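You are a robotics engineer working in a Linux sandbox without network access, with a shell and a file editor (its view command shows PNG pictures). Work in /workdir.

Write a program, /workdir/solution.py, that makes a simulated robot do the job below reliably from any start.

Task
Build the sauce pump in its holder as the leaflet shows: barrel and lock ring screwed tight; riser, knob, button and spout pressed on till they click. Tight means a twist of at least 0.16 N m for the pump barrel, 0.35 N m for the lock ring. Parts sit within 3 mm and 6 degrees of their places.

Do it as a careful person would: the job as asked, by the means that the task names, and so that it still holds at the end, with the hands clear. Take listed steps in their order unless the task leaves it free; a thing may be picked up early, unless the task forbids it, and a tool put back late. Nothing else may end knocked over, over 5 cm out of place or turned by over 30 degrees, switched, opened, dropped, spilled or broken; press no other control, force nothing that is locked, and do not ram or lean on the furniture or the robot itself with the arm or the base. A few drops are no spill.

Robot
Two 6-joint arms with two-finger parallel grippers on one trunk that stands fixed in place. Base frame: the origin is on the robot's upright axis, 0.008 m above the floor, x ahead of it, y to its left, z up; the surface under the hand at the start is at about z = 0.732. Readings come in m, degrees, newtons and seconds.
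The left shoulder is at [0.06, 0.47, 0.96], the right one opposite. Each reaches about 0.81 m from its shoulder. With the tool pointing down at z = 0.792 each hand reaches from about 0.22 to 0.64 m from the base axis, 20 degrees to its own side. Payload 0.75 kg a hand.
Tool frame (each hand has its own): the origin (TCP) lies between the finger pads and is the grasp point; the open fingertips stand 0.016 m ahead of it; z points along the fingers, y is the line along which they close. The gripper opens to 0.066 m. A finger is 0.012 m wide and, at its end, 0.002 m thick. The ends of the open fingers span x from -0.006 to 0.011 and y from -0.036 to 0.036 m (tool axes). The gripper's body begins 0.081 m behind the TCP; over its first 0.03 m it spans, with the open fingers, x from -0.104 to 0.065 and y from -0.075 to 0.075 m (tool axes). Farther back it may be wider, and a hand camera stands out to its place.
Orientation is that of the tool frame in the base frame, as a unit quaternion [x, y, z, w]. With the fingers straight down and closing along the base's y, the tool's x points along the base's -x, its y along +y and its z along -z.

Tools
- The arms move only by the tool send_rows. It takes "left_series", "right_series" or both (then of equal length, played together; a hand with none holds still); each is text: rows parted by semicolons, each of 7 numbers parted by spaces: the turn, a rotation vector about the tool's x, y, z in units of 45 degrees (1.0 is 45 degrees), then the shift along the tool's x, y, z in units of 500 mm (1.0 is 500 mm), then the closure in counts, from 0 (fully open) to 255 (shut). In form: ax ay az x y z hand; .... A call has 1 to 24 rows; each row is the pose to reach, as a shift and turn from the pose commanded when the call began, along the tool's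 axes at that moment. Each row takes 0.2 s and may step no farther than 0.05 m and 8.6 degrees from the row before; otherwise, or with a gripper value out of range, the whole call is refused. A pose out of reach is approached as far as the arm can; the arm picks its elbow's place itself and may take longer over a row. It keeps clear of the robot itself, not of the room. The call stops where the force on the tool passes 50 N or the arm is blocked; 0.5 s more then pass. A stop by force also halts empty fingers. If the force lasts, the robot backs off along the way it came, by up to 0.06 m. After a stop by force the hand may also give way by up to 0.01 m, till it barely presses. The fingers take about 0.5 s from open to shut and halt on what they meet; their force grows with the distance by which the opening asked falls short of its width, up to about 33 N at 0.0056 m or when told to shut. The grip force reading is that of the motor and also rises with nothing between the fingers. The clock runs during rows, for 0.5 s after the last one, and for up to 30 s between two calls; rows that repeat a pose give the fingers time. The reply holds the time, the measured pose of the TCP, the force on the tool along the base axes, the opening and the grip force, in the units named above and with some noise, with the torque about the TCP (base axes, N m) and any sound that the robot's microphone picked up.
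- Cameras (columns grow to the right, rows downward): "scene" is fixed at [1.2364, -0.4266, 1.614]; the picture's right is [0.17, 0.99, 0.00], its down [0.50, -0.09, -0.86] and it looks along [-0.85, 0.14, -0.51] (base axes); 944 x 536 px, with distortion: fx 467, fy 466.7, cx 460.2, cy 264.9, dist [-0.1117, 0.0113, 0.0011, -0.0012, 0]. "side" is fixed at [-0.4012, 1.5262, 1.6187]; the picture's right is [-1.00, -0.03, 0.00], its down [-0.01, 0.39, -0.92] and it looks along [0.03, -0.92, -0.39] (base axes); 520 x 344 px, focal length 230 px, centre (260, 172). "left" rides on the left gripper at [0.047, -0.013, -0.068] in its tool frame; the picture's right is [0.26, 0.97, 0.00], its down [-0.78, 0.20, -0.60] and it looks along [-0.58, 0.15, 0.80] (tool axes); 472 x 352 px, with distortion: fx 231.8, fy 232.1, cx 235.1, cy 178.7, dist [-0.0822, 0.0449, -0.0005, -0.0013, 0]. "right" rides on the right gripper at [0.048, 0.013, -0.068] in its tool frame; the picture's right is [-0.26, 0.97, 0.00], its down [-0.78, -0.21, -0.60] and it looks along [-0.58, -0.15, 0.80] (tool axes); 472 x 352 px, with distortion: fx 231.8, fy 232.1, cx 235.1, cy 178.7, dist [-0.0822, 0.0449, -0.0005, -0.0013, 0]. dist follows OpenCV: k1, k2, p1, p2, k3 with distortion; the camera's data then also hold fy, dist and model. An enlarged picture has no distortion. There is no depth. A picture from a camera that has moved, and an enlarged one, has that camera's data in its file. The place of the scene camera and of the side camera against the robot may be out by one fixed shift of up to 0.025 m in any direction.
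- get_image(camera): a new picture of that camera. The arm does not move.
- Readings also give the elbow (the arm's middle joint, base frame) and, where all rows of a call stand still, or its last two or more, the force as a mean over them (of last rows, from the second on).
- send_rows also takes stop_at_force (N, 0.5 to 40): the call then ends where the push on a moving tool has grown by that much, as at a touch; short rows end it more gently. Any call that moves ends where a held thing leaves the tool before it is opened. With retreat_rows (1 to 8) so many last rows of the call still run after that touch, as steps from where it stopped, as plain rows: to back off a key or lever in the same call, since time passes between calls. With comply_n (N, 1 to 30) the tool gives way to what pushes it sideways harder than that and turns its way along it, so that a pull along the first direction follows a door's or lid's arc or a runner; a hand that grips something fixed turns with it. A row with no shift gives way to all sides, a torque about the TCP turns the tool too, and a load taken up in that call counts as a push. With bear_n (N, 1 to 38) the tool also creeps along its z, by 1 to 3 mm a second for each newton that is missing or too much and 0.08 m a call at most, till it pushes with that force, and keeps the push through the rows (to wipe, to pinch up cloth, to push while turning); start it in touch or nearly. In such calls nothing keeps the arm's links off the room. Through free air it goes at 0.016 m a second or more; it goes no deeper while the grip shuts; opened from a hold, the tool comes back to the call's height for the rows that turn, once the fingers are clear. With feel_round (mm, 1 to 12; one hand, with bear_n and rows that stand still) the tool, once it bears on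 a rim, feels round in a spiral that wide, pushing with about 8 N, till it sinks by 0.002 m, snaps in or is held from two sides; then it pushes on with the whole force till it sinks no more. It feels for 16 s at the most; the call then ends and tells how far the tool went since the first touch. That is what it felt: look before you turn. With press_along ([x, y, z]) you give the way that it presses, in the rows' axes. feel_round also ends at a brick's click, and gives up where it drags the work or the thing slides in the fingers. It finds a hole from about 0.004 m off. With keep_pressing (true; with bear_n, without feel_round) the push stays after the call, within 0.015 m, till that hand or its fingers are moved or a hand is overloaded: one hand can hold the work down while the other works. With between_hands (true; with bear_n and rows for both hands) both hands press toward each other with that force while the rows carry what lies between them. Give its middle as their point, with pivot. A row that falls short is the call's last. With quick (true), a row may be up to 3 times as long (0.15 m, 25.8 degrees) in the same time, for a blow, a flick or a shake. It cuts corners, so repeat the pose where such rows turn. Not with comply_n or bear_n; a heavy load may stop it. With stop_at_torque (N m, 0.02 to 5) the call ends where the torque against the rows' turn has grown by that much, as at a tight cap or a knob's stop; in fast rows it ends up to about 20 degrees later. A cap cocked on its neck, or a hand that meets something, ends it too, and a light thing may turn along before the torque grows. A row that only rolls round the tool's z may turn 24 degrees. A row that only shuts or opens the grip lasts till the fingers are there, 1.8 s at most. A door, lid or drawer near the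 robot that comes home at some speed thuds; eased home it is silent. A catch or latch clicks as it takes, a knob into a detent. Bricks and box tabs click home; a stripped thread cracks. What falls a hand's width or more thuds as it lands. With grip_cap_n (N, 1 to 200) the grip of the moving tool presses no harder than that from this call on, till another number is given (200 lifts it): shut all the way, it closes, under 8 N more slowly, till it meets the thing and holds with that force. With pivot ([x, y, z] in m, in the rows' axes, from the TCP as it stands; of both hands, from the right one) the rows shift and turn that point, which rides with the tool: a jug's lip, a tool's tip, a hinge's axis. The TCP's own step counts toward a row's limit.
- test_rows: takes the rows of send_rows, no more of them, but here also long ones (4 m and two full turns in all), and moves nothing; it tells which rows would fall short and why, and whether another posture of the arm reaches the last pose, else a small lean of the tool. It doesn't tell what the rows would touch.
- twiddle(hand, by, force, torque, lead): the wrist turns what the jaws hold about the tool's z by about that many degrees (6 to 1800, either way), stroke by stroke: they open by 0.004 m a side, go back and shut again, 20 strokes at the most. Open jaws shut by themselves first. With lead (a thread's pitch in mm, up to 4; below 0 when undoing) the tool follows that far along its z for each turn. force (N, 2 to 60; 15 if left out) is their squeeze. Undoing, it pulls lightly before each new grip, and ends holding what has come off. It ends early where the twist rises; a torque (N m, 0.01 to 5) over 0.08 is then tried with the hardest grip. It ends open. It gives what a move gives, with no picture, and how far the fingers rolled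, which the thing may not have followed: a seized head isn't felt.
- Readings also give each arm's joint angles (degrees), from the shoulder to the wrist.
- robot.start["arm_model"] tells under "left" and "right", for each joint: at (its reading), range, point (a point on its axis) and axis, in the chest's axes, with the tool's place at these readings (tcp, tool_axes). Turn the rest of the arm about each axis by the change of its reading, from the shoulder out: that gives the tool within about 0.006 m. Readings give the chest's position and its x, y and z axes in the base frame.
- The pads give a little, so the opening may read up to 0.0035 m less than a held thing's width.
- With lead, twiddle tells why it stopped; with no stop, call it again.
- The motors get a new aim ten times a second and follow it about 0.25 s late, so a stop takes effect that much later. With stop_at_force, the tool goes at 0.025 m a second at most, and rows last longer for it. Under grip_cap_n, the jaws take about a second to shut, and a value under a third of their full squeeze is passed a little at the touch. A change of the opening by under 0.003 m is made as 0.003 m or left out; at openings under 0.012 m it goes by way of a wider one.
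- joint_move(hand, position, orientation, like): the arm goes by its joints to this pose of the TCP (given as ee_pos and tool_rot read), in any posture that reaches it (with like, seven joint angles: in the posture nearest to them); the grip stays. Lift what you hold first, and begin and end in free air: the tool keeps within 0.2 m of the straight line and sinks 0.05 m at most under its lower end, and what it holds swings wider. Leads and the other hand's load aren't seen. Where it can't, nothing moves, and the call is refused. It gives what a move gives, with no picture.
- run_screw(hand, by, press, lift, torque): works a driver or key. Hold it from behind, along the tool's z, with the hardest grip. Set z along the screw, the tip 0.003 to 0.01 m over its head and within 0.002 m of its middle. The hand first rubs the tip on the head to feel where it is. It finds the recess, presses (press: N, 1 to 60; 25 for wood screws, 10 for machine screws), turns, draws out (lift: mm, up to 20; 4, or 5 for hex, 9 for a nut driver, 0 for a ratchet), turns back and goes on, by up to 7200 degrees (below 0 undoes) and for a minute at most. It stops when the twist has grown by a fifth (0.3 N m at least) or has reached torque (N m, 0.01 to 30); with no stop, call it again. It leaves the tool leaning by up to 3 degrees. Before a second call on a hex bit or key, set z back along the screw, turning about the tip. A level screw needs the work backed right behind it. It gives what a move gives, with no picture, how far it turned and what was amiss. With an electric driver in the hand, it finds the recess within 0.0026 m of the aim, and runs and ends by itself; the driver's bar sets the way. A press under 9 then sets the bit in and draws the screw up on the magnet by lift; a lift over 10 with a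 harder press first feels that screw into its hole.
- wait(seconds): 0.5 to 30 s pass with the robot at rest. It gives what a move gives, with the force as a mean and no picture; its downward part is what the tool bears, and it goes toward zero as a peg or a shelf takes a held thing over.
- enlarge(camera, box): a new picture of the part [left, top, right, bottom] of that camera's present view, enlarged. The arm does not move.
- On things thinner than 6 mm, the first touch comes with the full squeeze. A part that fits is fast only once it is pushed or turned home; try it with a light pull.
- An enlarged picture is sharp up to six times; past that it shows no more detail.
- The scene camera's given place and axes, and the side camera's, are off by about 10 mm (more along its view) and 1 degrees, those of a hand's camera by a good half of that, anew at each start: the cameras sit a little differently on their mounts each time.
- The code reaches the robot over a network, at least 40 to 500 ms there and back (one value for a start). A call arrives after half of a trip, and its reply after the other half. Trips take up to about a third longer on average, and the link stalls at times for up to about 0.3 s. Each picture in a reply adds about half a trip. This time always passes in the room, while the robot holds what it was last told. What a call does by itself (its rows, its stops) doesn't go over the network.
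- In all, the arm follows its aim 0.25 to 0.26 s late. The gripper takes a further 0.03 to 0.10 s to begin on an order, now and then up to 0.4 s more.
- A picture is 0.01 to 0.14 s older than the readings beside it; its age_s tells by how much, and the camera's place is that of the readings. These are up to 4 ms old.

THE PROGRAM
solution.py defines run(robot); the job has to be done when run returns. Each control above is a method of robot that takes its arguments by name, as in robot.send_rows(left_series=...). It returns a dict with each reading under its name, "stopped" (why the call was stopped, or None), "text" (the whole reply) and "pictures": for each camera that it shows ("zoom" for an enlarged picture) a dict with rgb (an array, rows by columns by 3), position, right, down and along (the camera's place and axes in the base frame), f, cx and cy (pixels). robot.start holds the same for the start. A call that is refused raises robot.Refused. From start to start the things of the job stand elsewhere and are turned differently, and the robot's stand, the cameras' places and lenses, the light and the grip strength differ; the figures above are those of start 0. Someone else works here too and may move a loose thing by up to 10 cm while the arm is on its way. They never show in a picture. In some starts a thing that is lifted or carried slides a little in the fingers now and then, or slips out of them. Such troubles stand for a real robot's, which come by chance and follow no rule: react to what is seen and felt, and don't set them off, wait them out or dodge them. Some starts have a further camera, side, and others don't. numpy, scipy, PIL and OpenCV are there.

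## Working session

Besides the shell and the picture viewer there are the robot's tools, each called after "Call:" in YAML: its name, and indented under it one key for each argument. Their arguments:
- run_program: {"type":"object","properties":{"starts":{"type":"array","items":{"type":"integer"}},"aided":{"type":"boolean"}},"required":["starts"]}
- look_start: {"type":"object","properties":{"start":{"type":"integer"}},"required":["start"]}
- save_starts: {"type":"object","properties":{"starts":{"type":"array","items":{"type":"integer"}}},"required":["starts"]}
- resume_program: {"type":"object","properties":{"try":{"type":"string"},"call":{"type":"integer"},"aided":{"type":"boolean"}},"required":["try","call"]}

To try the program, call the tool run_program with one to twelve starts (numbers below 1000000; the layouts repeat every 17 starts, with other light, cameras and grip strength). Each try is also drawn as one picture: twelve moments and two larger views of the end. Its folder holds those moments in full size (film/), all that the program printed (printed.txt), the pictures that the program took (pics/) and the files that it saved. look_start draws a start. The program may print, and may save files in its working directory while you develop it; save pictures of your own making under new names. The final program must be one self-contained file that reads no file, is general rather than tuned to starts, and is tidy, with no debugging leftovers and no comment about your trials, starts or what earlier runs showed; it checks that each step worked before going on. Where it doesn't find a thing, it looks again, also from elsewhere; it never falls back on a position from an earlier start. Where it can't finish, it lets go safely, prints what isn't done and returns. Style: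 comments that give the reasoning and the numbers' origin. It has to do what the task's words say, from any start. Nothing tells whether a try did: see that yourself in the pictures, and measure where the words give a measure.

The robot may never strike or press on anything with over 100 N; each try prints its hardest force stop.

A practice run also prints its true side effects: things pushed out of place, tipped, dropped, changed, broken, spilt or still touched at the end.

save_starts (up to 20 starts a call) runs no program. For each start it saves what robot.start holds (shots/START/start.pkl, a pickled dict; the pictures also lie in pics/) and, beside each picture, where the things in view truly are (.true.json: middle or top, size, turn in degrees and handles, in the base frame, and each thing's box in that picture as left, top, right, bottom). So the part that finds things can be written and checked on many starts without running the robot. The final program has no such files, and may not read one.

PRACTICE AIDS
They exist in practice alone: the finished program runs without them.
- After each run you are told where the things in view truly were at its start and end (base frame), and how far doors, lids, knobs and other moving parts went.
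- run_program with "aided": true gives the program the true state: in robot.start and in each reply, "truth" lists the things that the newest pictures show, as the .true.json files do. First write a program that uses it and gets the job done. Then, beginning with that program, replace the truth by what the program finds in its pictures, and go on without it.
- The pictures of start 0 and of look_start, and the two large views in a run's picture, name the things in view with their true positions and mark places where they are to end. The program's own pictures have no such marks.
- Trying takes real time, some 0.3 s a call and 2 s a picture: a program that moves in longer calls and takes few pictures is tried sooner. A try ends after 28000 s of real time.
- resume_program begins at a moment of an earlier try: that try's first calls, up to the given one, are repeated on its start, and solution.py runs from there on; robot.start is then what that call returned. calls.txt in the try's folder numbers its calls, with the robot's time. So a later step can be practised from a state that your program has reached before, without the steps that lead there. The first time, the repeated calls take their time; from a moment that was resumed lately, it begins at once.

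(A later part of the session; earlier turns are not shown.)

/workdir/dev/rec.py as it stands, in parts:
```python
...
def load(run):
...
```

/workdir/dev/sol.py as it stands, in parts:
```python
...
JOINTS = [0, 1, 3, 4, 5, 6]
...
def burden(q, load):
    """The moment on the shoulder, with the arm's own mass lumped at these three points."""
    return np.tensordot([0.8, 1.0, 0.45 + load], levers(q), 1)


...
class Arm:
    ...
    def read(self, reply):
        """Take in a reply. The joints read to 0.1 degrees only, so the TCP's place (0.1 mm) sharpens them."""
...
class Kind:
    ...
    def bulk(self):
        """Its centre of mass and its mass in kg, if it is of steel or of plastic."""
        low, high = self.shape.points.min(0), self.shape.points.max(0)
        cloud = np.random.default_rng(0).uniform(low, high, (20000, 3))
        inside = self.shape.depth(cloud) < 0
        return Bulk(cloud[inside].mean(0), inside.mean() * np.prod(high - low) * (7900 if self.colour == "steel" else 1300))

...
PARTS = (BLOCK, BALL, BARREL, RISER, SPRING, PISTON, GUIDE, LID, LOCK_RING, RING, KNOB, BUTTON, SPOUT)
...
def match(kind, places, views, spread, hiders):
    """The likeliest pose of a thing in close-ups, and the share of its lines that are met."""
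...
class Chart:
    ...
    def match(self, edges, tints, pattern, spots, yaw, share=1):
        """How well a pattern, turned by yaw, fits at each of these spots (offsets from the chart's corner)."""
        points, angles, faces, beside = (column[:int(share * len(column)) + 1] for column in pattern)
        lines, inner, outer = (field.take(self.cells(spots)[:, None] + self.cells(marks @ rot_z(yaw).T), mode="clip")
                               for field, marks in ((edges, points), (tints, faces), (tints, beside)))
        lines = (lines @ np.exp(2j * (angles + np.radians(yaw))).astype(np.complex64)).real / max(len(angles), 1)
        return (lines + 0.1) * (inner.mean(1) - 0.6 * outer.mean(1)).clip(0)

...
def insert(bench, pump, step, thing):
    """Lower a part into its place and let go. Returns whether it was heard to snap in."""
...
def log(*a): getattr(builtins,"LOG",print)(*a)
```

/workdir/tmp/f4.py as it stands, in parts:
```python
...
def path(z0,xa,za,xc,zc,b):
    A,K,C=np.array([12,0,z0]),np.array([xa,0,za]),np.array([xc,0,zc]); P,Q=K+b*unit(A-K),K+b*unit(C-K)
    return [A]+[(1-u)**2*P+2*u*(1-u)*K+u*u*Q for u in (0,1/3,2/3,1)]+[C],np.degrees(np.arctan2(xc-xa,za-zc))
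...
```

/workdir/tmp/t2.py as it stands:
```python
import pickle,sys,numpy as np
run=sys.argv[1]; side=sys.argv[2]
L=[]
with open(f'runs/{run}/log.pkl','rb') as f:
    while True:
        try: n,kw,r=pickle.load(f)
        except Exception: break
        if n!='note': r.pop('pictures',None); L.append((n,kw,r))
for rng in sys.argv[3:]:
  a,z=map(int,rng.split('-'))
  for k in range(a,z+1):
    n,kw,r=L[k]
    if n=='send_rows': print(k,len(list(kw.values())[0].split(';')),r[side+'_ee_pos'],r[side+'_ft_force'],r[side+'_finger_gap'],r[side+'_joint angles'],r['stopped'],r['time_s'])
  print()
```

```bash
cd /workdir && cat src/j_bench.py
```

```text
# ---------------------------------------------------------------- moving about and looking

SAFE = 20 * MM  # kept from all things on the way; the arm cuts corners by up to 15 mm
FLOOR = 40 * MM  # a further height kept on the way: together they clear a lying barrel that someone has moved


class Thing:
    def __init__(self, kind, place):
        self.kind, self.shape, self.place, self.views = kind, kind.shape, kind.like(place), []
        self.clarity = 0  # the share of its lines that showed when it was picked up

    @property
    def middle(self):
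        return apply(self.place, self.shape.middle)

    @property
    def skin(self):
        return apply(self.place, self.shape.skin)


def strain(q):
    """A cost for postures near the joints' limits, where the arm is least exact and has no room to correct."""
    _, shoulder, elbow, forearm, wrist, roll = np.moveaxis(np.abs(np.degrees(q)), -1, 0)
    excess = [(shoulder - 65) / 4, (50 - elbow) / 18, (forearm - 60) / 35, (35 - wrist) / 15, (wrist - 103) / 14,
              (roll - 150) / 18]
    return (np.maximum(excess, 0) ** 2).sum(0)


def hand_clearance(points, gap):
    """Least distances of the fingers and of the gripper's body from points in tool axes."""
    folded = np.stack([points[..., 0], np.abs(points[..., 1]) - gap / 2, points[..., 2]], -1)
    return FINGERS[1].depth(folded).min(-1, initial=1), HAND_BODY.depth(points).min(-1, initial=1)


class Bench:
    """The arms and what is known to lie on the table. One arm works at a time while the other is parked."""

    def __init__(self, robot):
        self.arms = [Arm(robot, "left"), Arm(robot, "right")]
        self.table, self.things, self.ghosts, self.shunned = 0.738, [], [], []
        self.edges = self.neutral = self.working = None
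        self.held = self.grip = self.width = self.origin = None

    def margin(self, points):
        """How far points lie within the table's edges."""
        return -(points[..., :2] @ self.edges[:, :2].T + self.edges[:, 2]).max(-1)

    def obstacles(self, *but):
        """Points on the things known, and on the ghosts of those that may still be where they were lost."""
        skins = [thing.skin for thing in self.things + self.ghosts if thing not in (self.held, *but)]
        return np.vstack([np.zeros((0, 3)), *skins])

    def hiders(self, *but):
        return [(thing.shape, thing.place) for thing in self.things if thing not in but]

    def clearance(self, arm, q, points, gap=None):
        """The least distances of an arm and its load from these points and from the level floor above the table."""
        tool, joints, _ = arm.chain(q)
        local, gap = apply(inverse(tool), points), arm.gap if gap is None else gap
        local = local[np.linalg.norm(local + [0, 0, 0.06], axis=1) < 0.26]
        corners = np.vstack([finger_corners(gap), HAND_BODY.points])
        forearm = joints[3] - joints[2]
        high = points[points[:, 2] > joints[3, 2] - 0.1] - joints[2]
        high -= np.outer(np.clip(high @ forearm / FOREARM ** 2, 0, 1), forearm)
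        gaps = [*hand_clearance(local, gap), np.linalg.norm(high, axis=1).min(initial=1) - 45 * MM]
        if self.held and arm is self.working:
            shape = self.held.shape
            corners = np.vstack([corners, apply(self.grip, shape.skin)])
            local = apply(inverse(self.grip), local)
            gaps.append(shape.depth(local[np.linalg.norm(local - shape.middle, axis=1) < shape.radius + SAFE]).min(initial=1))
        return np.array([min(gaps), (corners @ tool[2, :3]).min() + tool[2, 3] - self.table - FLOOR])

    def climb(self, arm, q, back, height):
        """Postures from q back along the fingers, then up to a height; toward the shoulder if the reach needs it."""
        path = [q]
        for by in np.arange(0.025, back + 0.01, 0.025):
            posture, fine = arm.solve(drawn_back(arm.forward(q), by))
            if not fine:
                break
            path.append(posture)
        for _ in range(20):
            tool = arm.forward(path[-1])
            rise, inward = min(self.table + height - tool[2, 3], 0.03), arm.inward(tool[:3, 3])
            if rise < 3 * MM:
                break
            choices, fine = arm.solve([shifted(tool, rise * UP + pull * inward) for pull in np.arange(0, 0.05, 0.005)])
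            fine &= np.abs(choices - path[-1]).max(1) < 0.5
            path.append(choices[fine.argmax()] if fine.any() else path[-1] - [0, rise / 0.5, 0, 0, 0, 0])
        return path

    def travel(self, arm, goal, gap=None):
        """Go to a posture by the lowest way that is free. The fingers take a new gap once they have climbed clear."""
        if self.working not in (None, arm):
            self.travel(self.working, PARKED)
        self.working, points = arm, self.obstacles()
        ends = [(q, width, self.clearance(arm, q, points, width) - 3 * MM, arm.forward(q)[:3, 3])
                for q, width in ((arm.q, None), (goal, gap))]

        @cache
        def lack(q, width):
            # Near its ends the way may be as tight as they are.
            needed = np.min([room + np.array([0.25, 0.5]) * length(arm.forward(q)[:3, 3] - end)
                             for _, _, room, end in ends], axis=0).clip(max=SAFE)
            return max(*(needed - self.clearance(arm, q, points, width)) / needed.clip(4 * MM), 0)

        def rated(path, width):
            clear = all(arm.clear_of_body(arm.forward(q)) for q in path[1:])
            return max(0.5 * (not clear), *(lack(tuple(q), width) for q in path)), path

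        best = (0.7, None, None)
        for height in (0, 0.08, 0.11, 0.14, 0.18, 0.22, 0.27, 0.33, 0.4):
            up, down = (min((rated(self.climb(arm, q, back, height), width) for back in (0, 0.05, 0.1)), key=itemgetter(0))
                        for q, width, _, _ in ends)
            across = rated([up[1][-1], *arm.arc(up[1][-1], down[1][-1], 0.03)], gap)
            best = min(best, (max(up[0], across[0], down[0]), up[1][1:], across[1][1:] + down[1][-2::-1]), key=itemgetter(0))
            if best[0] == 0:
                break
        if best[0]: log(" travel lack", round(best[0], 2))
        _, up, rest = best
        if rest is None:
            raise Trouble("there is no free way for the arm")
        if gap is not None:
            if up:
                arm.follow(up)
            arm.want_gap(gap)
        arm.follow(arm.spared(rest if gap is not None else up + rest))

    def shown(self, arm, q, thing, marks):
        """The share of these points on a thing that an arm's camera would see past the other things and its fingers."""
        view = View(arm.lens, arm, arm.as_read(q))
        hiders = view.hiders + self.hiders(thing, self.held) + ([(self.held.shape, view.tool @ self.grip)] if self.held else [])
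        hidden = [shape.hides(apply(inverse(place), marks), apply(inverse(place), view.eye)) for shape, place in hiders]
        return (view.contains(view.project(marks), 8) & ~np.any(hidden, axis=0)).mean()

    def viewpoint(self, arms, thing, slant):
        """An arm and a posture from which a thing shows at about this slant, from a side not seen yet."""
        middle, points, choices = thing.middle, self.obstacles(), []
        back = max(2.6 * thing.shape.radius - 0.1, 0)
        # Where the thing is to stand in tool axes: ahead of the fingers, or on the side that the camera faces.
        stances = np.array([(0.005, 0, 0.1), (0.005, 0, 0.15), (-0.05, 0, 0.08), (-0.1, 0, 0.06), (-0.08, 0, 0.15)])
        stances += back * unit(stances - [0.047, 0, -0.068])
        for arm in arms:
            outward = bearing(middle - arm.shoulder)
            turns = [tool_pose((0, 0, 0), outward + side, lean, roll - side) for roll in range(-150, 151, 30)
                     for side, lean in ((0, 0), (0, 20), (0, 40), (0, 55), (60, 30), (-60, 30), (180, 20))]
            tools = np.array([shifted(turn, middle - turn[:3, :3] @ stance) for turn in turns for stance in stances])
            q, fine = arm.solve(tools)
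            sights = (tools @ arm.mount)[:, :3, 3] - middle
            cost = (strain(q) + np.abs(q - arm.q).max(1) / 3 + 1.5 * (arm is not self.working)
                    + 15 * np.linalg.norm(sights, axis=1) + np.abs(np.degrees(np.arccos(unit(sights)[:, 2])) - slant) / 10)
            for view in thing.views[-3:]:
                cost += 5 * np.exp(7 * (unit(sights) @ unit(view.eye - middle) - 1))
            choices += [(cost[k], arm, q[k]) for k in np.nonzero(fine)[0]]
        best, marks = (np.inf, None, None), thing.skin[::len(thing.skin) // 20 + 1]
        for cost, arm, q in sorted(choices, key=itemgetter(0)):
            if cost >= best[0]:
                break
            if self.clearance(arm, q, points).min() > SAFE:
                best = min(best, (cost + 6 * (1 - self.shown(arm, q, thing, marks)), arm, q), key=itemgetter(0))
        if best[1] is None:
            raise Trouble(f"no camera gets a view of the {thing.kind.name}")
        return best[1:]

    def snap(self, arm, thing, margin=8 * MM):
        """A close-up of a thing from where the arm stands."""
        around = margin * np.vstack([np.eye(3), -np.eye(3)])
        thing.views.append(arm.close_up((thing.skin[::5, None] + around).reshape(-1, 3)))

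    def look(self, thing, slant, margin=8 * MM):
        arm, q = self.viewpoint([self.working] if self.held else self.arms, thing, slant)
        self.travel(arm, q)
        self.snap(arm, thing, margin)

    def measure(self, thing, spread, count=2, others=()):
        """Fit a thing to its newest close-ups, also from other poses. Returns the share of its lines that were met."""
        places = [*thing.kind.lookalikes(thing.place), *others]
        place, share = match(thing.kind, places, thing.views[-count:], spread, self.hiders(thing))
        thing.place = thing.kind.like(place, thing.place)
        if thing.kind is BALL:
            # Balls glint with 0.45 or more, other round things with 0.3 at the most.
            share *= ramp(np.mean([glint(view, thing.middle) for view in thing.views[-count:]]), 0.15, 0.4)
        return share
```

```bash
cd /workdir && grep -n "checkpoint s7" -A32 runs/067_start175/log.txt | cut -c1-260; python3 tmp/t2.py 067_start175 left 468-490 | cut -c1-330; python3 - <<'EOF'
import pickle
L=[]
with open('/workdir/runs/067_start175/log.pkl','rb') as f:
    while True:
        try: n,kw,r=pickle.load(f)
        except Exception: break
        if n!='note': r.pop('pictures',None); L.append((n,kw,r))
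for k in range(478,len(L)):
    if L[k][2].get('stopped'):
        print(k, L[k][2]['text'][:900]); print(L[k][1]); break
EOF
```

```text
231:[472] checkpoint s7
232-[472] STEP 8 pump lid
233-[472] plan pump lid 0.6
234-[472] hold left lean 10 [ 0.32 -0.06  0.76] pick [ 61.  61.  47.  11.  69. 107.]
235-[476]  hover 0.61 [-0.56 -0.91  1.2 ] [0.78 0.21 0.32]
236-[477]   settle [ 1.42  1.27 -0.32] 
237-[478]   settle [-0.02 -1.    0.41] 
238-[479]  gap 0.0022 0.0029
239-[482]  in hand 0.6 [-0.9   0.24  0.83] [-1.29 -0.38 -3.36] 0.0023 [([0.368, -0.1, 0.755], -68.0, 5, [0.739, 0.771])] [0.369, -0.102, 0.756]
240-[482] plan pump lid 0.3
241-[482] hold left lean 11 [0.45 0.13 0.87] goal [37. 38. 69. 11. 76. 61.]
242-[484] TROUBLE the arm met something [([0.362, -0.089, 0.764], -67.0, 10, [0.739, 0.788])] stopped in row 6 (left hand): the arm was blocked; the commanded pose is now the measured one
243-[484] plan pump lid 0.3
244-[484] hold left lean 11 [0.45 0.13 0.87] goal [37. 38. 69. 11. 76. 61.]
245-[485] TROUBLE the arm met something [([0.36, -0.083, 0.77], -67.0, 14, [0.74, 0.799])] stopped in row 18 (left hand): the arm was blocked; the commanded pose is now the measured one
246-[485] plan pump lid 0.3
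247-[485] hold left lean 11 [0.45 0.13 0.87] goal [37. 38. 69. 11. 76. 61.]
248-[486] TROUBLE the arm met something [([0.357, -0.078, 0.781], -67.0, 16, [0.748, 0.814])] stopped in row 18 (left hand): the arm was blocked; the commanded pose is now the measured one
249-[486] plan pump lid 3.5
250-[486] hold left lean 11 [0.51 0.38 0.76] put [ 7. 38. 95. 14. 48. 69.]
251-[487] TROUBLE the arm met something [([0.356, -0.074, 0.824], -67.0, 18, [0.789, 0.86])] stopped in row 21 (left hand): the arm was blocked; the commanded pose is now the measured one
252-[487] plan pump lid 0.3
253-[487] hold left lean 11 [0.45 0.13 0.87] goal [37. 38. 69. 11. 76. 61.]
254-[488] TROUBLE the arm met something [([0.352, -0.065, 0.837], -67.0, 21, [0.798, 0.876])] stopped in row 22 (left hand): the arm was blocked; the commanded pose is now the measured one
255-[488] plan pump lid 0.3
256-[488] hold left lean 11 [0.45 0.13 0.87] goal [37. 38. 69. 11. 76. 61.]
257-[489] TROUBLE the arm met something [([0.347, -0.057, 0.835], -67.0, 23, [0.793, 0.878])] stopped in row 14 (left hand): the arm was blocked; the commanded pose is now the measured one
258-[489] plan pump lid 0.3
259-[489] hold left lean 11 [0.45 0.13 0.87] goal [37. 38. 69. 11. 76. 61.]
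260-[490] TROUBLE the arm met something [([0.343, -0.05, 0.844], -67.0, 24, [0.801, 0.888])] stopped in row 19 (left hand): the arm was blocked; the commanded pose is now the measured one
261-[490] Traceback (most recent call last):
262-  File "solution.py", line 2731, in run
263-    log('STEP',k,STEPS[k].kind.name); carry_out(b,b.pump,STEPS[k]); checkpoint(b,f's{k}')
468 6 [0.4762, 0.0948, 0.8913] [-5.2, 5.4, 4.9] 0.0204 [44.4, 39.1, 0.0, 64.0, -7.1, 67.7, -151.1] None 1108.2
469 2 [0.4763, 0.0948, 0.8913] [1.2, -1.8, 4.0] 0.0204 [44.3, 39.1, 0.0, 64.0, -7.0, 67.7, -151.1] None 1109.3
470 1 [0.4761, 0.0946, 0.8913] [1.4, -1.9, 0.2] 0.0334 [44.4, 39.1, 0.0, 64.0, -7.1, 67.7, -151.1] None 1110.6
471 6 [0.4699, 0.0972, 0.931] [1.0, 1.4, -3.4] 0.0334 [44.7, 35.8, 0.0, 62.2, -7.1, 72.6, -151.3] None 1112.6
473 3 [0.4708, 0.0965, 0.9626] [-0.9, -0.1, -3.8] 0.0334 [44.7, 35.4, 0.0, 56.8, -6.9, 78.4, -151.9] None 1115.9
474 24 [0.3724, -0.0104, 0.9574] [-6.9, 11.9, -3.7] 0.0154 [55.7, 46.2, 0.0, 37.7, 3.6, 91.3, 32.7] None 1121.3
475 18 [0.3225, -0.0522, 0.7974] [1.1, -0.9, 2.0] 0.0154 [60.6, 57.2, 0.0, 47.8, 8.4, 72.4, 105.8] None 1125.6
477 16 [0.319, -0.0558, 0.7603] [-2.9, 6.0, 2.9] 0.0154 [61.4, 61.0, 0.0, 47.6, 7.6, 68.7, 106.4] None 1129.9
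478 13 [0.3175, -0.0581, 0.761] [-1.3, 4.1, 1.5] 0.0154 [61.5, 60.8, 0.0, 47.9, 7.9, 68.1, 106.7] None 1133.2
479 1 [0.3167, -0.0588, 0.7603] [-5.8, 10.5, 3.0] 0.0022 [61.6, 60.9, 0.0, 47.7, 8.0, 68.2, 106.3] None 1134.3
480 10 [0.3135, -0.0535, 0.7688] [6.7, -13.6, -12.0] 0.0022 [61.6, 60.2, 0.0, 47.4, 8.0, 71.0, 106.8] None 1136.9
481 15 [0.3138, -0.0543, 0.773] [8.1, -15.5, -12.1] 0.0023 [61.6, 60.0, 0.0, 46.9, 8.0, 71.8, 106.9] None 1140.7
483 24 [0.3094, -0.0469, 0.7853] [6.5, -13.3, -14.0] 0.0024 [61.6, 59.9, 0.0, 44.8, 7.9, 77.2, 108.0] None 1147.0
484 24 [0.3089, -0.0451, 0.7882] [1.8, -3.4, -3.4] 0.0024 [61.5, 59.8, 0.0, 44.3, 7.9, 78.5, 108.1] stopped in row 6 (left hand): the arm was blocked; the commanded pose is now the measured one 1148.8
485 24 [0.307, -0.0408, 0.7986] [0.2, -1.4, -1.8] 0.0028 [61.5, 59.9, 0.0, 42.2, 7.6, 82.6, 109.4] stopped in row 18 (left hand): the arm was blocked; the commanded pose is now the measured one 1153.5
486 24 [0.305, -0.0369, 0.8127] [3.6, -5.8, -4.2] 0.0028 [61.5, 60.0, 0.0, 39.5, 7.6, 87.3, 110.4] stopped in row 18 (left hand): the arm was blocked; the commanded pose is now the measured one 1158.3
487 24 [0.3047, -0.0352, 0.8577] [-2.5, 4.7, -3.7] 0.0028 [61.5, 60.4, 0.0, 30.2, 7.4, 97.9, 112.2] stopped in row 21 (left hand): the arm was blocked; the commanded pose is now the measured one 1164.5
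488 24 [0.3009, -0.0276, 0.8741] [-0.9, 4.5, -3.2] 0.0028 [61.5, 60.6, 0.0, 26.9, 7.6, 103.4, 113.3] stopped in row 22 (left hand): the arm was blocked; the commanded pose is now the measured one 1169.8
489 24 [0.2964, -0.0211, 0.8743] [-2.0, 3.2, -3.8] 0.0028 [61.5, 60.6, 0.0, 27.2, 7.9, 105.5, 113.9] stopped in row 14 (left hand): the arm was blocked; the commanded pose is now the measured one 1173.7
490 24 [0.2931, -0.0147, 0.8844] [1.8, -3.8, -3.2] 0.0026 [61.5, 60.5, 0.0, 25.7, 8.0, 108.9, 114.6] stopped in row 19 (left hand): the arm was blocked; the commanded pose is now the measured one 1178.4

484 time_s: 1148.8
left_ee_pos: [0.3089, -0.0451, 0.7882]
left_tool_rot: [-0.409, 0.91, 0.017, -0.069]
left_ft_force: [1.8, -3.4, -3.4]
left_moment: [0.33, 0.29, -0.04]
left_finger_gap: 0.0024
left_grip_force: 33.0
left_joint angles: [61.5, 59.8, 0.0, 44.3, 7.9, 78.5, 108.1]
left_elbow: [0.198, 0.216, 1.0589]
right_ee_pos: [0.2481, -0.4961, 1.0702]
right_tool_rot: [0.065, 0.997, 0.021, 0.043]
right_ft_force: [1.4, 0.3, 1.7]
right_moment: [0.1, 0.16, -0.01]
right_finger_gap: 0.0442
right_grip_force: 0.0
right_joint angles: [-11.1, -35.3, 0.0, 119.6, 3.0, 91.1, -3.5]
right_elbow: [-0.0621, -0.4459, 1.2389]
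left joints allow a turn about the tool's z of: [280.0, -60.0]
chest position: [-0.0001, 0.0001, 0.9599]
chest axes: [[1.0, 0.0, -0.0001], [0.0, 1.0, 0.0], [0.0001, 0.0, 1.0]]
stops so far: 1
stopped in row 6 (left hand): the arm was blocked; the commanded pose is now the measured one
{'left_series': '0.00006 -0.00003 -0.00023 0.00055 0.00005 -0.00426 255;0.00011 -0.00007 -0.00046 0.00110 0.00011 -0.00852 255;0.00017 -0.00011 -0.00069 0.00164 0.00019 -0.01278 255;0.00023 -0.00015 -0.00092 0.00217 0.00028 -0.01704 255;0.00028 -0.00020 -0.00116 0.00269 0.00040 -0.02130 255;0.00034 -0.00025 -0.00140 0.00321 0.00053 -0.02556 255;0.00040 -0.00031 -0.00163 0.00372 0.00067 -0.02982 255;0.00048 -0.00028 -0.00204 0.00467 0.00055 -0.03643 255;0.00056 -0.00027 -0.00244 0.00560 0.00048 -0.04304 255;0.00064 -0.00027 -0.00285 0.00651 0.00045 -0.04965 255;0.00073 -0.00028 -0.00327 0.00740 0.00046 -0.05627 255;0.00081 -0.00030 -0.00368 0.00828 0.00053 -0.06289 255;0.00090 -0.00034 -0.00410 0.00913 0.00064 -0.06952 255;0.00099 -0.00039 -0.00452 0.00996 0.00079 -0.07614 255;0.00109 -0.00045 -0.00495 0.01076 0.00099 -0.08277 255;0.00118 -0.00053 -0.00538 0.01155 0.00124 -0.08940 255;0.00141 -0.00034 -0.00684 0.01443 0.00091 -0.10924 255;0.00167 -0.00031 -0.00833 0.01707 0.00111 -0.12909 255;0.00194 -0.00044 -0.00984 0.01947 0.00185 -0.14894 255;-0.06979 -0.02083 -0.02494 0.01773 0.00827 -0.13969 255;-0.00943 0.00130 -0.01659 0.02747 0.00614 -0.20531 255;-0.00947 0.00130 -0.01668 0.02750 0.00709 -0.20830 255;-0.01057 0.00091 -0.01691 0.02737 0.00809 -0.21027 255;-0.01166 0.00052 -0.01714 0.02723 0.00909 -0.21223 255'}
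```

```bash
cd /workdir && cat src/l_plan.py
```

```text
# ---------------------------------------------------------------- planning holds
# A part may have to change hands, or to be stood up, on its way to the pump. It is then put down on a free spot of
# the table and taken anew. The cheapest chain of such holds is found by a search.

PAD_X, PAD_Z, TIP_Z = 2.5 * MM, 8 * MM, 16 * MM  # the middle of a pad, and the fingertips, in tool axes
EYE = np.array([47, 13, -68]) * MM  # a hand's camera, likewise
OPENING = 12 * MM  # how much wider than a part the fingers go round it
GRAZE = -1.5 * MM  # as a last resort the fingers may brush a neighbour by this much
STOPOVER = 3  # the cost of putting a part down on its way; a hand that leans by 35 degrees costs 1
SPINS = range(0, 360, 15)


class Pinch:
    """Where the fingers take a part: a point between them, its width there and how far the tips reach beyond it.

    They close across the z of axes, at any of the spins about it.
    """

    def __init__(self, point, width, bite, cost=0.0, spins=SPINS, axes=np.eye(3)):
        self.frame, self.width, self.bite = pose(axes, np.array(point) * MM), width * MM, bite * MM
        self.cost, self.spins = cost, spins


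PINCHES = {
    BLOCK: [Pinch((0, 0, 26), 55.8, 9, 0, (0, 180)), Pinch((0, 0, 17), 55.8, 9, 1, (0, 180))],
    BALL: [Pinch((0, 0, 8), 16, 6), Pinch((0, 0, 8), 16, 3.5, 1.5)],
    BARREL: [Pinch((0, 0, 81), 53.4, 10), Pinch((0, 0, 46), 43, 10, 0.3), Pinch((0, 0, 46), 43, 5, 1.5)],
    RISER: [Pinch((0, 0, 101), 17.8, 7.5), Pinch((0, 0, 52), 23.8, 9, 0.3), Pinch((0, 0, 52), 23.8, 4, 1.3)],
    SPRING: [Pinch((0, 0, 37), 34, 8), Pinch((0, 0, 22), 34, 8, 1), Pinch((0, 0, 41), 34, 2, 4)],
    PISTON: [Pinch((0, 0, 86), 9, 12), Pinch((0, 0, 45), 9, 5, 1)],
    GUIDE: [Pinch((0, 0, 20), 22, 5), Pinch((0, 0, 21), 22, 4, 0.3), Pinch((0, 0, 21.5), 22, 3, 0.7),
            Pinch((0, 0, 12), 41.8, 6, 1.5)],
    LID: [Pinch((22 + 73.3 * np.cos(a), 73.3 * np.sin(a), 10), 2.9, 6.5, 0, (np.degrees(a) + 90, np.degrees(a) - 90))
          for a in np.radians(SPINS)],
    LOCK_RING: [Pinch((0, 0, 11), 56.4, 6), Pinch((0, 0, 11), 56.4, 1, 2), Pinch((0, 0, 11), 56.4, -4, 6)],
    RING: [Pinch((0, 0, 6), 24, 4), Pinch((0, 0, 7.5), 24, 3, 0.7)],
    KNOB: [Pinch((0, 0, 19), 42, 9), Pinch((0, 0, 18.5), 42, 3, 2)],
    BUTTON: [Pinch((0, 0, 10.5), 25.8, 4), Pinch((0, 0, 11.5), 25.8, 2.5, 0.7)],
    SPOUT: [Pinch((0, 0, 19), 26.8, 9), Pinch((0, 0, 9), 26.8, 4.5, 0.7),
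            Pinch((29, 0, 26.9), 8.8, 5, 1.5, range(0, 360, 20), rot_y(90))]}


@cache
def symmetries(kind, step):
    """Turns that leave a part as it is, so many degrees apart."""
    pitches = range(-60, 61, 10) if kind.symmetry == "ball" else [0]
    return np.array([turned(np.eye(4), rot_z(spin) @ rot_y(pitch), kind.shape.middle)
                     for spin in range(0, 360, 360 if kind.symmetry == "none" else step) for pitch in pitches])


@cache
def grips(kind):
    """Poses of the tool in a part's frame, less those that symmetry gives, each with its width and cost."""
    found = []
    for pinch in PINCHES[kind]:
        for spin in pinch.spins if kind.symmetry == "none" else [0]:
            for pitch in range(0, 360, {"ball": 360, "none": 10}.get(kind.symmetry, 5)):
                tool = pinch.frame @ tool_pose((0, 0, 0), spin, pitch) @ pose(position=[-PAD_X, 0, pinch.bite - TIP_Z])
                points = apply(inverse(tool), kind.shape.skin)
                shut, body = hand_clearance(points, pinch.width)
                wide = hand_clearance(points, min(pinch.width + OPENING, FULL_GAP))[0]
                if shut > -0.6 * MM and wide > 0.5 * MM and body > 10 * MM:
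                    # What hangs behind the fingers cannot be measured well.
                    hidden = np.any([shape.hides(apply(inverse(place), points), apply(inverse(place), EYE))
                                     for shape, place in fingers_at(np.eye(4), pinch.width)], axis=0).mean()
                    found.append((tool, pinch.width, pinch.cost + 2 * ramp(hidden, 0.42, 0.5)))
    return [np.array(column) for column in zip(*found)]


class Stop:
    """A pose that a part is taken or let go in, coming down from lift above, and the stop that it then settles in."""

    def __init__(self, place, cost=0.0, lift=0.025, opening=OPENING, rest=None):
        self.place, self.cost, self.lift, self.opening, self.rest = place, cost, lift, opening, rest or self


# An arm's tool on a part at a stop. grip is the number of the entry of grips().
Hold = namedtuple("Hold", "cost stop arm grip tool width gap")


def holds_at(bench, kind, stop, tools, widths, arms, step=SPINS.step):
    """The holds that the arms reach on a part there. Upright hands with level fingers cost the least."""
    tools = stop.place @ symmetries(kind, step)[:, None] @ tools
    numbers = np.broadcast_to(np.arange(len(widths)), tools.shape[:2])
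    lean, skew = np.degrees(np.arccos(-tools[..., 2, 2].clip(-1, 1))), np.degrees(np.arcsin(tools[..., 2, 1].clip(-1, 1)))
    keep = (lean < 66) & (np.abs(skew) < 50)
    tools, numbers, cost = tools[keep], numbers[keep], (lean[keep] / 35) ** 2 + np.abs(skew[keep] / 12) ** 1.5
    gaps = np.minimum(widths + stop.opening, FULL_GAP)
    tips = (tools[:, 2, :3] @ finger_corners(0).T).min(-1) - np.abs(tools[:, 2, 1]) * gaps[numbers] / 2
    body = (tools[:, 2, :3] @ HAND_BODY.points.T).min(-1) - 8 * MM
    room = np.minimum(tips, body) + tools[:, 2, 3] - min(bench.table, apply(stop.place, kind.shape.points)[:, 2].min())
    # A part held far from its centre of mass swings round between the pads.
    lever = np.cross(apply(stop.place, kind.bulk.centre) - tools[:, :3, 3] - PAD_Z * tools[:, :3, 2], tools[:, :3, 1])[:, 2]
    cost += stop.cost + 3 * ramp(room, 1.5 * MM, -2 * MM) ** 2 + (lever / (28 * MM)) ** 2
    tools, numbers, cost = (column[room > -2 * MM] for column in (tools, numbers, cost))
    lifted = tools.copy()
    lifted[:, 2, 3] += stop.lift
    found = []
    for arm in arms:
        q, fine = arm.solve(np.array([tools, lifted, drawn_back(tools, 0.04)]))
        total = cost + strain(q).max(0) + 6 * ramp(burden(q[0], kind.bulk.mass), HEAVY - 0.05, HEAVY + 0.15) ** 2
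        found += [Hold(total[k], stop, arm, numbers[k], tools[k], widths[numbers[k]], gaps[numbers[k]])
                  for k in np.nonzero(fine.all(0))[0]]
    return found


def picks(bench, thing):
    """The holds on a part where it lies. In a tight spot the fingers may open less widely."""
    return [hold for stop in (Stop(thing.place), Stop(thing.place, 1.5, opening=OPENING / 2))
            for hold in holds_at(bench, thing.kind, stop, *grips(thing.kind)[:2], bench.arms, 5)]


def puts(bench, stop):
    """The holds that bring the held part to a stop."""
    return holds_at(bench, bench.held.kind, stop, inverse(bench.grip)[None], np.array([bench.width]), [bench.working])


def elbow_room(points, tool, width, wide):
    """The least distance of these points from the hand, shut there and open on its way in and out."""
    local, room = apply(inverse(tool), points), 1
    local = local[(local[:, 2] < 0.03) & np.all(np.abs(local[:, :2]) < np.where(local[:, 2:] < -0.05, 0.14, 0.07), axis=1)]
    for shift, gap in ((0, wide), (0, width), (0.015 * UP, wide), (0.04 * UP, wide), (-0.03 * tool[2, :3], width)):
        if room < GRAZE or not len(local):
            break
        fingers, body = hand_clearance(local + shift, gap)
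        room = min(room, fingers, body - 8 * MM)
    return room


def crowding(points, hold):
    """A cost for things near a hold."""
    room = elbow_room(points, hold.tool, hold.width, hold.gap)
    return 2 * ramp(room, 8 * MM, 0) ** 2 + 12 * ramp(room, 0.3 * MM, GRAZE) if room > GRAZE else np.inf


def free_stops(bench, thing):
    """Stops on free spots of the table, well within reach and away from the holder."""
    cell, stops = 5 * MM, []
    spots = np.stack(np.meshgrid(np.arange(0.18, 0.72, cell), np.arange(-0.52, 0.52, cell)), -1)
    room = cKDTree(np.vstack([bench.obstacles(thing)[:, :2], *bench.shunned])).query(spots)[0]
    # The pump's lid will overhang the holder, and bar the way to what lies behind it.
    beside = spots - next(other for other in bench.things if other.kind is HOLDER).middle[:2]
    room = np.min([room, bench.margin(spots) - 0.01, np.hypot(beside[..., 0].clip(max=0), beside[..., 1]) - 0.11], axis=0)
    # One spot in each strip of the table, so that each arm has some, and some serve both.
    strips = np.digitize(spots[..., 1], [-0.22, -0.1, 0, 0.1, 0.22])
    handy = np.all(np.abs(spots - [0.445, 0]) < [0.175, 0.42], axis=-1)
    for rest in thing.kind.rests:
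        plain = thing.kind.symmetry != "none" and abs(rest[2, 2]) > 0.99
        leanings, turns = thing.kind.leanings(rest), [pose(rot_z(yaw)) for yaw in range(0, 360, 45)]
        if plain:
            leanings, turns = [turn @ leaning for leaning in leanings[:1] for turn in turns], turns[:1]
        opening = 2 * OPENING if plain and thing.kind in (BARREL, RISER) else OPENING  # so as not to catch the collar
        for turn in turns:
            footprint = cv2.convexHull((apply(turn @ rest, thing.shape.points)[:, :2] / cell + 20.5).astype(np.int32))
            spare = cv2.erode(room, cv2.fillConvexPoly(np.zeros((41, 41), np.uint8), footprint, 1))
            merit = np.where(handy & (spare > 15 * MM), np.minimum(spare, 0.06) - np.abs(spots - [0.38, 0]) @ [0.1, 0.05], -1)
            for strip in np.unique(strips[merit > -1]):
                k = np.unravel_index(np.where(strips == strip, merit, -1).argmax(), merit.shape)
                # What lies on its side may roll.
                cost = STOPOVER + 2 * ramp(spare[k], 0.06, 0) + 1.5 * (rest[2, 2] < 0.99)
                spot = shifted(turn, [*spots[k], bench.table])
                settled = Stop(spot @ rest, cost, opening=opening)
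                stops += [settled] + [Stop(spot @ leaning, cost + 1, rest=settled) for leaning in leanings]
    return stops


def cheapest_chain(bench, thing, goal, stopovers, aside):
    """An A* search from the part as it is to the goal; with aside, by way of a stopover. Returns cost and first hold.

    Nodes are stops, and pairs of an arm and a grip. Holds are tested for crowding only once they are the cheapest.
    """
    kind, points = thing.kind, bench.obstacles(thing)
    tools, widths, costs = grips(kind)
    queue, order, links, done = [], itertools.count(), {}, set()
    for stop in [goal, *stopovers]:
        for hold in holds_at(bench, kind, stop, tools, widths, bench.arms):
            links.setdefault(stop, []).append(hold)
            for early in (False,) if stop is goal else (False, True):
                links.setdefault((hold.arm, hold.grip, early), []).append(hold)
    last_leg = min([hold.cost for hold in links.get(goal, ())], default=0)

    @cache
    def near(x, y):
        return points[np.linalg.norm(points[:, :2] - [x, y], axis=1) < 0.18 + 2 * (points[:, 2] - bench.table)]

    def offer(cost, node, first, untested):
        if node not in done and cost < np.inf:
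            heappush(queue, (cost + last_leg * (node is not goal), next(order), cost, node, first, untested))

    if bench.held:
        for stop in stopovers if aside else [goal, *stopovers]:
            for hold in puts(bench, stop):
                # Of like holds, an arm that can hardly lift its load keeps to the nearest.
                offer(hold.cost + hold.arm.taxed * distance(hold.arm.tool, hold.tool)[1] / 300, stop.rest, hold, hold)
    else:
        for hold in picks(bench, thing):
            offer(hold.cost + costs[hold.grip], (hold.arm, hold.grip, aside), hold, hold)
    while queue:
        cost, node, first, untested = heappop(queue)[2:]
        if node in done:
            continue
        if untested:
            offer(cost + crowding(near(*untested.tool[:2, 3].round(1)), untested), node, first, None)
        elif node is goal:
            return cost, first
        else:
            done.add(node)
            for hold in links.get(node, ()):
                if node is hold.stop:
                    offer(cost + hold.cost - node.cost + costs[hold.grip], (hold.arm, hold.grip, False), first, hold)
                else:
                    offer(cost + hold.cost, hold.stop.rest, first, hold)
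    return np.inf, None


def next_hold(bench, thing, goal, aside):
    """Where to take a part next, or to put it if it is held, on its way to the goal."""
    cost, first = cheapest_chain(bench, thing, goal, [], aside)
    if cost > STOPOVER + 1.5:
        last_resort = [Stop(bench.origin, 5 * STOPOVER, opening=OPENING / 2)] if bench.held else []
        cost, first = cheapest_chain(bench, thing, goal, free_stops(bench, thing) + last_resort, aside)
    log("plan", thing.kind.name, round(cost, 1))
    if first is None:
        raise Barred(f"the hands find no way to bring the {thing.kind.name} there")
    return first
```

```bash
cd /workdir && export OMP_NUM_THREADS=1 && grep -n "mass" src/*.py | cut -c1-220; grep -n "class Trouble" -A12 src/a_geometry.py; cat > tmp/lifts.py <<'EOF'
import pickle,sys,glob,re,numpy as np
sys.path.insert(0,'dev'); import sol
from sol import *
M={k.name:k.bulk.mass for k in PARTS}; print({k:round(v,3) for k,v in M.items()})
for run in sorted(glob.glob('runs/0[456]*_start*')):
    if int(run[5:8])<50: continue
    try: T=open(run+'/log.txt').read().splitlines()
    except Exception: continue
    L=[]
    with open(run+'/log.pkl','rb') as f:
        while True:
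            try: n,kw,r=pickle.load(f)
            except Exception: break
            if n!='note': r.pop('pictures',None); L.append((n,kw,r))
    kind=side=None
    for i,t in enumerate(T):
        m=re.match(r'\[(\d+)\] plan (.*) [\d.inf]+$',t)
        if m: kind=m.group(2)
        m=re.match(r'\[(\d+)\] hold (\w+)',t)
        if m: side=m.group(2)
        m=re.match(r'\[(\d+)\]  gap',t)
        if m and kind in('pump lid','pump barrel','valve block'):
            k=int(m.group(1)); rs=[]
            while k<len(L) and L[k][0]=='send_rows': rs.append(L[k][2]); k+=1
            if len(rs)<3 or 'TROUBLE' in T[i+1]: continue
            q=np.radians(np.array(rs[0][side+'_joint angles'])[JOINTS])
            nxt=[x for x in T[i+1:i+6] if 'met something' in x]
            while k<len(L) and L[k][0]!='send_rows': k+=1
            aft=[]
            while k<len(L) and L[k][0]=='send_rows' and len(aft)<4: aft.append(L[k][2][side+'_joint angles'][1]); k+=1
            print(run[5:],kind,side,round(float(burden(q,M[kind])),2),[r[side+'_joint angles'][1] for r in rs],[round((r[side+'_ee_pos'][2]-rs[0][side+'_ee_pos'][2])*1e3) for r in rs],'then',aft,'BLOCKED'*bool(nxt))
EOF
python3 tmp/lifts.py; grep -l "met something" runs/0[3456]*/printed.txt
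```

```text
src/b_arm.py:27:    """The moment on the shoulder, with the arm's own mass lumped at these three points."""
src/f_parts.py:17:Bulk = namedtuple("Bulk", "centre mass")
src/f_parts.py:65:        """Its centre of mass and its mass in kg, if it is of steel or of plastic."""
src/f_parts.py:91:        """Its steady poses: upright, and where else its centre of mass lies low."""
src/l_plan.py:94:    # A part held far from its centre of mass swings round between the pads.
src/l_plan.py:103:        total = cost + strain(q).max(0) + 6 * ramp(burden(q[0], kind.bulk.mass), HEAVY - 0.05, HEAVY + 0.15) ** 2
src/m_handle.py:95:    arm.load, start = thing.kind.bulk.mass, arm.tool
19:class Trouble(Exception):
20-    """A step did not work out."""
21-
22-
23-class Lost(Trouble):
24-    """A part is not where it was thought to be."""
25-
26-
27-class Barred(Trouble):
28-    """No chain of holds takes a part where it is to go."""
29-
30-
31-# ---------------------------------------------------------------- geometry
{'valve block': np.float64(0.166), 'valve ball': np.float64(0.017), 'pump barrel': np.float64(0.4), 'riser pipe': np.float64(0.193), 'return spring': np.float64(0.079), 'piston': np.float64(0.026), 'rod guide': np.float64(0.021), 'pump lid': np.float64(0.375), 'lock ring': np.float64(0.032), 'portion ring': np.float64(0.004), 'pump knob': np.float64(0.02), 'colour button': np.float64(0.01), 'spout': np.float64(0.12)}
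062_start147 pump barrel right 1.27 [54.3, 53.7, 53.6, 51.4, 49.2, 48.8, 45.6, 42.1, 41.3] [0, 0, 1, 1, 1, 1, 10, 23, 26] then [37.8, 34.3, 30.7, 42.1] 
067_start175 pump lid left 1.29 [60.9, 60.2, 60.0] [0, 9, 13] then [59.9, 59.8, 59.9, 60.0] BLOCKED
067_start181 pump barrel right 1.27 [54.3, 53.7, 53.6, 51.3, 49.2, 48.6, 45.6, 42.1, 41.4] [0, 0, 0, 0, 0, 0, 10, 23, 26] then [38.1, 34.3, 30.8, 40.2] 
runs/042_start36/printed.txt
runs/042_start38/printed.txt
runs/044_start40/printed.txt
runs/044_start41/printed.txt
runs/044_start43/printed.txt
runs/046_start69/printed.txt
runs/052_start100/printed.txt
runs/054_start100/printed.txt
runs/055_start100/printed.txt
runs/062_start145/printed.txt
runs/066_start175/printed.txt
runs/067_start175/printed.txt
```

```bash
cd /workdir && export OMP_NUM_THREADS=1 && sed -i 's/len(rs)<3 or/len(rs)<2 or/; s/int(run\[5:8\])<50/int(run[5:8])<42/' tmp/lifts.py && python3 tmp/lifts.py | tail -n +2 > tmp/lifts.txt; wc -l tmp/lifts.txt; awk '$5>=1.2' tmp/lifts.txt | sort -k3,3 -k5,5n | cut -c1-190; sed -n 60,78p src/f_parts.py
```

```text
327 tmp/lifts.txt
062_start151 pump barrel right 1.21 [58.5, 55.1] [0, 33] then [46.4, 46.4] 
044_start47 pump barrel left 1.22 [48.9, 45.4] [0, 26] then [39.1, 43.2] 
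045_start49 pump barrel right 1.22 [61.7, 58.1] [0, 31] then [41.0, 46.6] 
050_start66 pump barrel right 1.22 [61.8, 58.5] [0, 31] then [43.0, 46.0] 
051_start83 pump barrel right 1.22 [61.9, 58.5] [0, 33] then [43.6, 46.6] 
054_start100 pump barrel right 1.22 [61.3, 60.9] [0, 4] then [60.9, 60.6, 60.1, 50.4] BLOCKED
059_start117 pump barrel right 1.22 [61.6, 58.0] [0, 35] then [43.6, 46.4] 
042_start36 pump barrel left 1.24 [60.5, 60.6] [0, 4] then [60.7, 60.7, 60.6, 60.4] BLOCKED
044_start46 pump barrel left 1.26 [60.8, 58.3] [0, 33] then [49.2, 50.5] 
046_start63 pump barrel left 1.26 [61.2, 58.8] [0, 31] then [48.9, 50.4] 
051_start80 pump barrel left 1.26 [60.2, 57.4] [0, 31] then [43.2, 50.7] 
054_start114 pump barrel left 1.26 [60.5, 57.9] [0, 32] then [43.2, 50.6] 
062_start148 pump barrel left 1.26 [60.7, 58.0] [0, 28] then [43.6, 51.2] 
044_start45 pump barrel right 1.27 [54.4, 50.3] [0, 37] then [44.5, 49.4] 
050_start79 pump barrel right 1.27 [54.3, 50.4] [0, 32] then [43.7, 51.4] 
054_start113 pump barrel right 1.27 [54.3, 50.4] [0, 35] then [44.8, 49.0] 
062_start147 pump barrel right 1.27 [54.3, 53.7, 53.6, 51.4, 49.2, 48.8, 45.6, 42.1, 41.3] [0, 0, 1, 1, 1, 1, 10, 23, 26] then [37.8, 34.3, 30.7, 42.1] 
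067_start181 pump barrel right 1.27 [54.3, 53.7, 53.6, 51.3, 49.2, 48.6, 45.6, 42.1, 41.4] [0, 0, 0, 0, 0, 0, 10, 23, 26] then [38.1, 34.3, 30.8, 40.2] 
046_start64 pump barrel left 1.28 [54.2, 50.7] [0, 32] then [40.6, 46.7] 
051_start79 pump barrel right 1.28 [54.7, 50.7] [0, 35] then [45.2, 49.3] 
051_start81 pump barrel left 1.28 [53.9, 50.7] [0, 27] then [40.3, 46.2] 
054_start115 pump barrel left 1.28 [53.9, 50.4] [0, 31] then [40.4, 46.4] 
062_start149 pump barrel left 1.28 [54.0, 50.7] [0, 24] then [39.9, 46.1] 
067_start166 pump barrel left 1.28 [53.5, 50.3] [0, 24] then [39.7, 47.1] 
054_start81 pump barrel left 1.29 [54.1, 50.5] [0, 29] then [40.1, 46.1] 
062_start140 pump barrel right 1.3 [57.6, 53.8] [0, 34] then [45.6, 42.9, 45.5] 
062_start157 pump barrel right 1.3 [57.2, 52.9] [0, 37] then [43.8, 44.8, 44.8] 
064_start140 pump barrel right 1.3 [57.2, 53.2] [0, 37] then [45.1, 45.0, 45.0] 
044_start55 pump barrel right 1.31 [57.5, 53.9] [0, 34] then [45.3, 45.2, 45.2] 
046_start72 pump barrel right 1.31 [57.7, 54.0] [0, 34] then [45.9, 43.1, 45.7] 
059_start123 pump barrel right 1.31 [57.9, 53.8] [0, 35] then [45.4, 42.5, 44.5] 
042_start38 pump barrel right 1.34 [60.1, 57.8] [0, 19] then [57.0, 56.8, 56.6, 55.5] BLOCKED
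062_start140 pump lid left 1.2 [42.6, 38.8] [0, 89] then [41.0] 
046_start65 pump lid right 1.21 [52.6, 49.4] [0, 32] then [33.1, 30.9] 
064_start140 pump lid left 1.21 [44.2, 41.0] [0, 91] then [41.5] 
062_start150 pump lid right 1.23 [54.0, 50.9] [0, 32] then [34.6, 32.8] 
067_start166 pump lid right 1.23 [44.9, 42.6] [0, 81] then [35.6] 
046_start64 pump lid right 1.25 [50.0, 52.2] [0, 85] then [39.5] 
045_start73 pump lid left 1.29 [61.0, 58.3] [0, 31] then [48.4, 34.6] 
046_start65 pump lid left 1.29 [61.2, 58.7] [0, 32] then [47.2, 26.2] 
046_start70 pump lid left 1.29 [60.2, 57.4] [0, 28] then [52.9, 39.1] 
051_start90 pump lid left 1.29 [60.9, 57.5] [0, 37] then [49.8, 36.1] 
054_start104 pump lid left 1.29 [59.8, 56.5] [0, 33] then [50.0, 38.7] 
059_start124 pump lid left 1.29 [61.0, 57.9] [0, 33] then [48.0, 36.3] 
062_start150 pump lid left 1.29 [61.3, 58.3] [0, 33] then [46.7, 26.5] 
064_start155 pump lid left 1.29 [59.9, 56.9] [0, 32] then [50.4, 37.8] 
064_start158 pump lid left 1.29 [60.1, 57.4] [0, 28] then [48.5, 37.8] 
067_start175 pump lid left 1.29 [60.9, 60.2, 60.0] [0, 9, 13] then [59.9, 59.8, 59.9, 60.0] BLOCKED
054_start116 pump lid left 1.3 [60.6, 57.7] [0, 29] then [49.2, 29.7, 36.9] 
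044_start48 pump lid left 1.31 [60.7, 57.8] [0, 32] then [50.4, 33.6, 39.7] 
044_start53 pump lid left 1.31 [65.3, 62.7] [0, 35] then [54.9, 38.6] 
051_start82 pump lid left 1.31 [61.3, 58.2] [0, 30] then [52.2, 30.2, 36.4] 
059_start121 pump lid left 1.31 [65.3, 62.4] [0, 32] then [53.7, 38.2] 
    def usual_rests(self):
        return [rest for rest in self.rests if any(abs(angle_between(rest[:3, 2], UP) - tilt) < 6 for tilt in self.usual)]

    @cached_property
    def bulk(self):
        """Its centre of mass and its mass in kg, if it is of steel or of plastic."""
        low, high = self.shape.points.min(0), self.shape.points.max(0)
        cloud = np.random.default_rng(0).uniform(low, high, (20000, 3))
        inside = self.shape.depth(cloud) < 0
        return Bulk(cloud[inside].mean(0), inside.mean() * np.prod(high - low) * (7900 if self.colour == "steel" else 1300))

    def leanings(self, rest):
        """Poses on the edge of its foot from which it safely falls back into this rest."""
        def tipped(heading, tilt):
            place = turned(rest, rot_z(heading) @ rot_y(tilt) @ rot_z(-heading), apply(rest, self.bulk.centre))
            return shifted(place, -apply(place, self.shape.points)[:, 2].min() * UP)

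        found = []
        for heading in bearing(rest[:3, 0] if abs(rest[2, 0]) < 0.7 else rest[:3, 2]) + np.arange(0, 360, 90):
```

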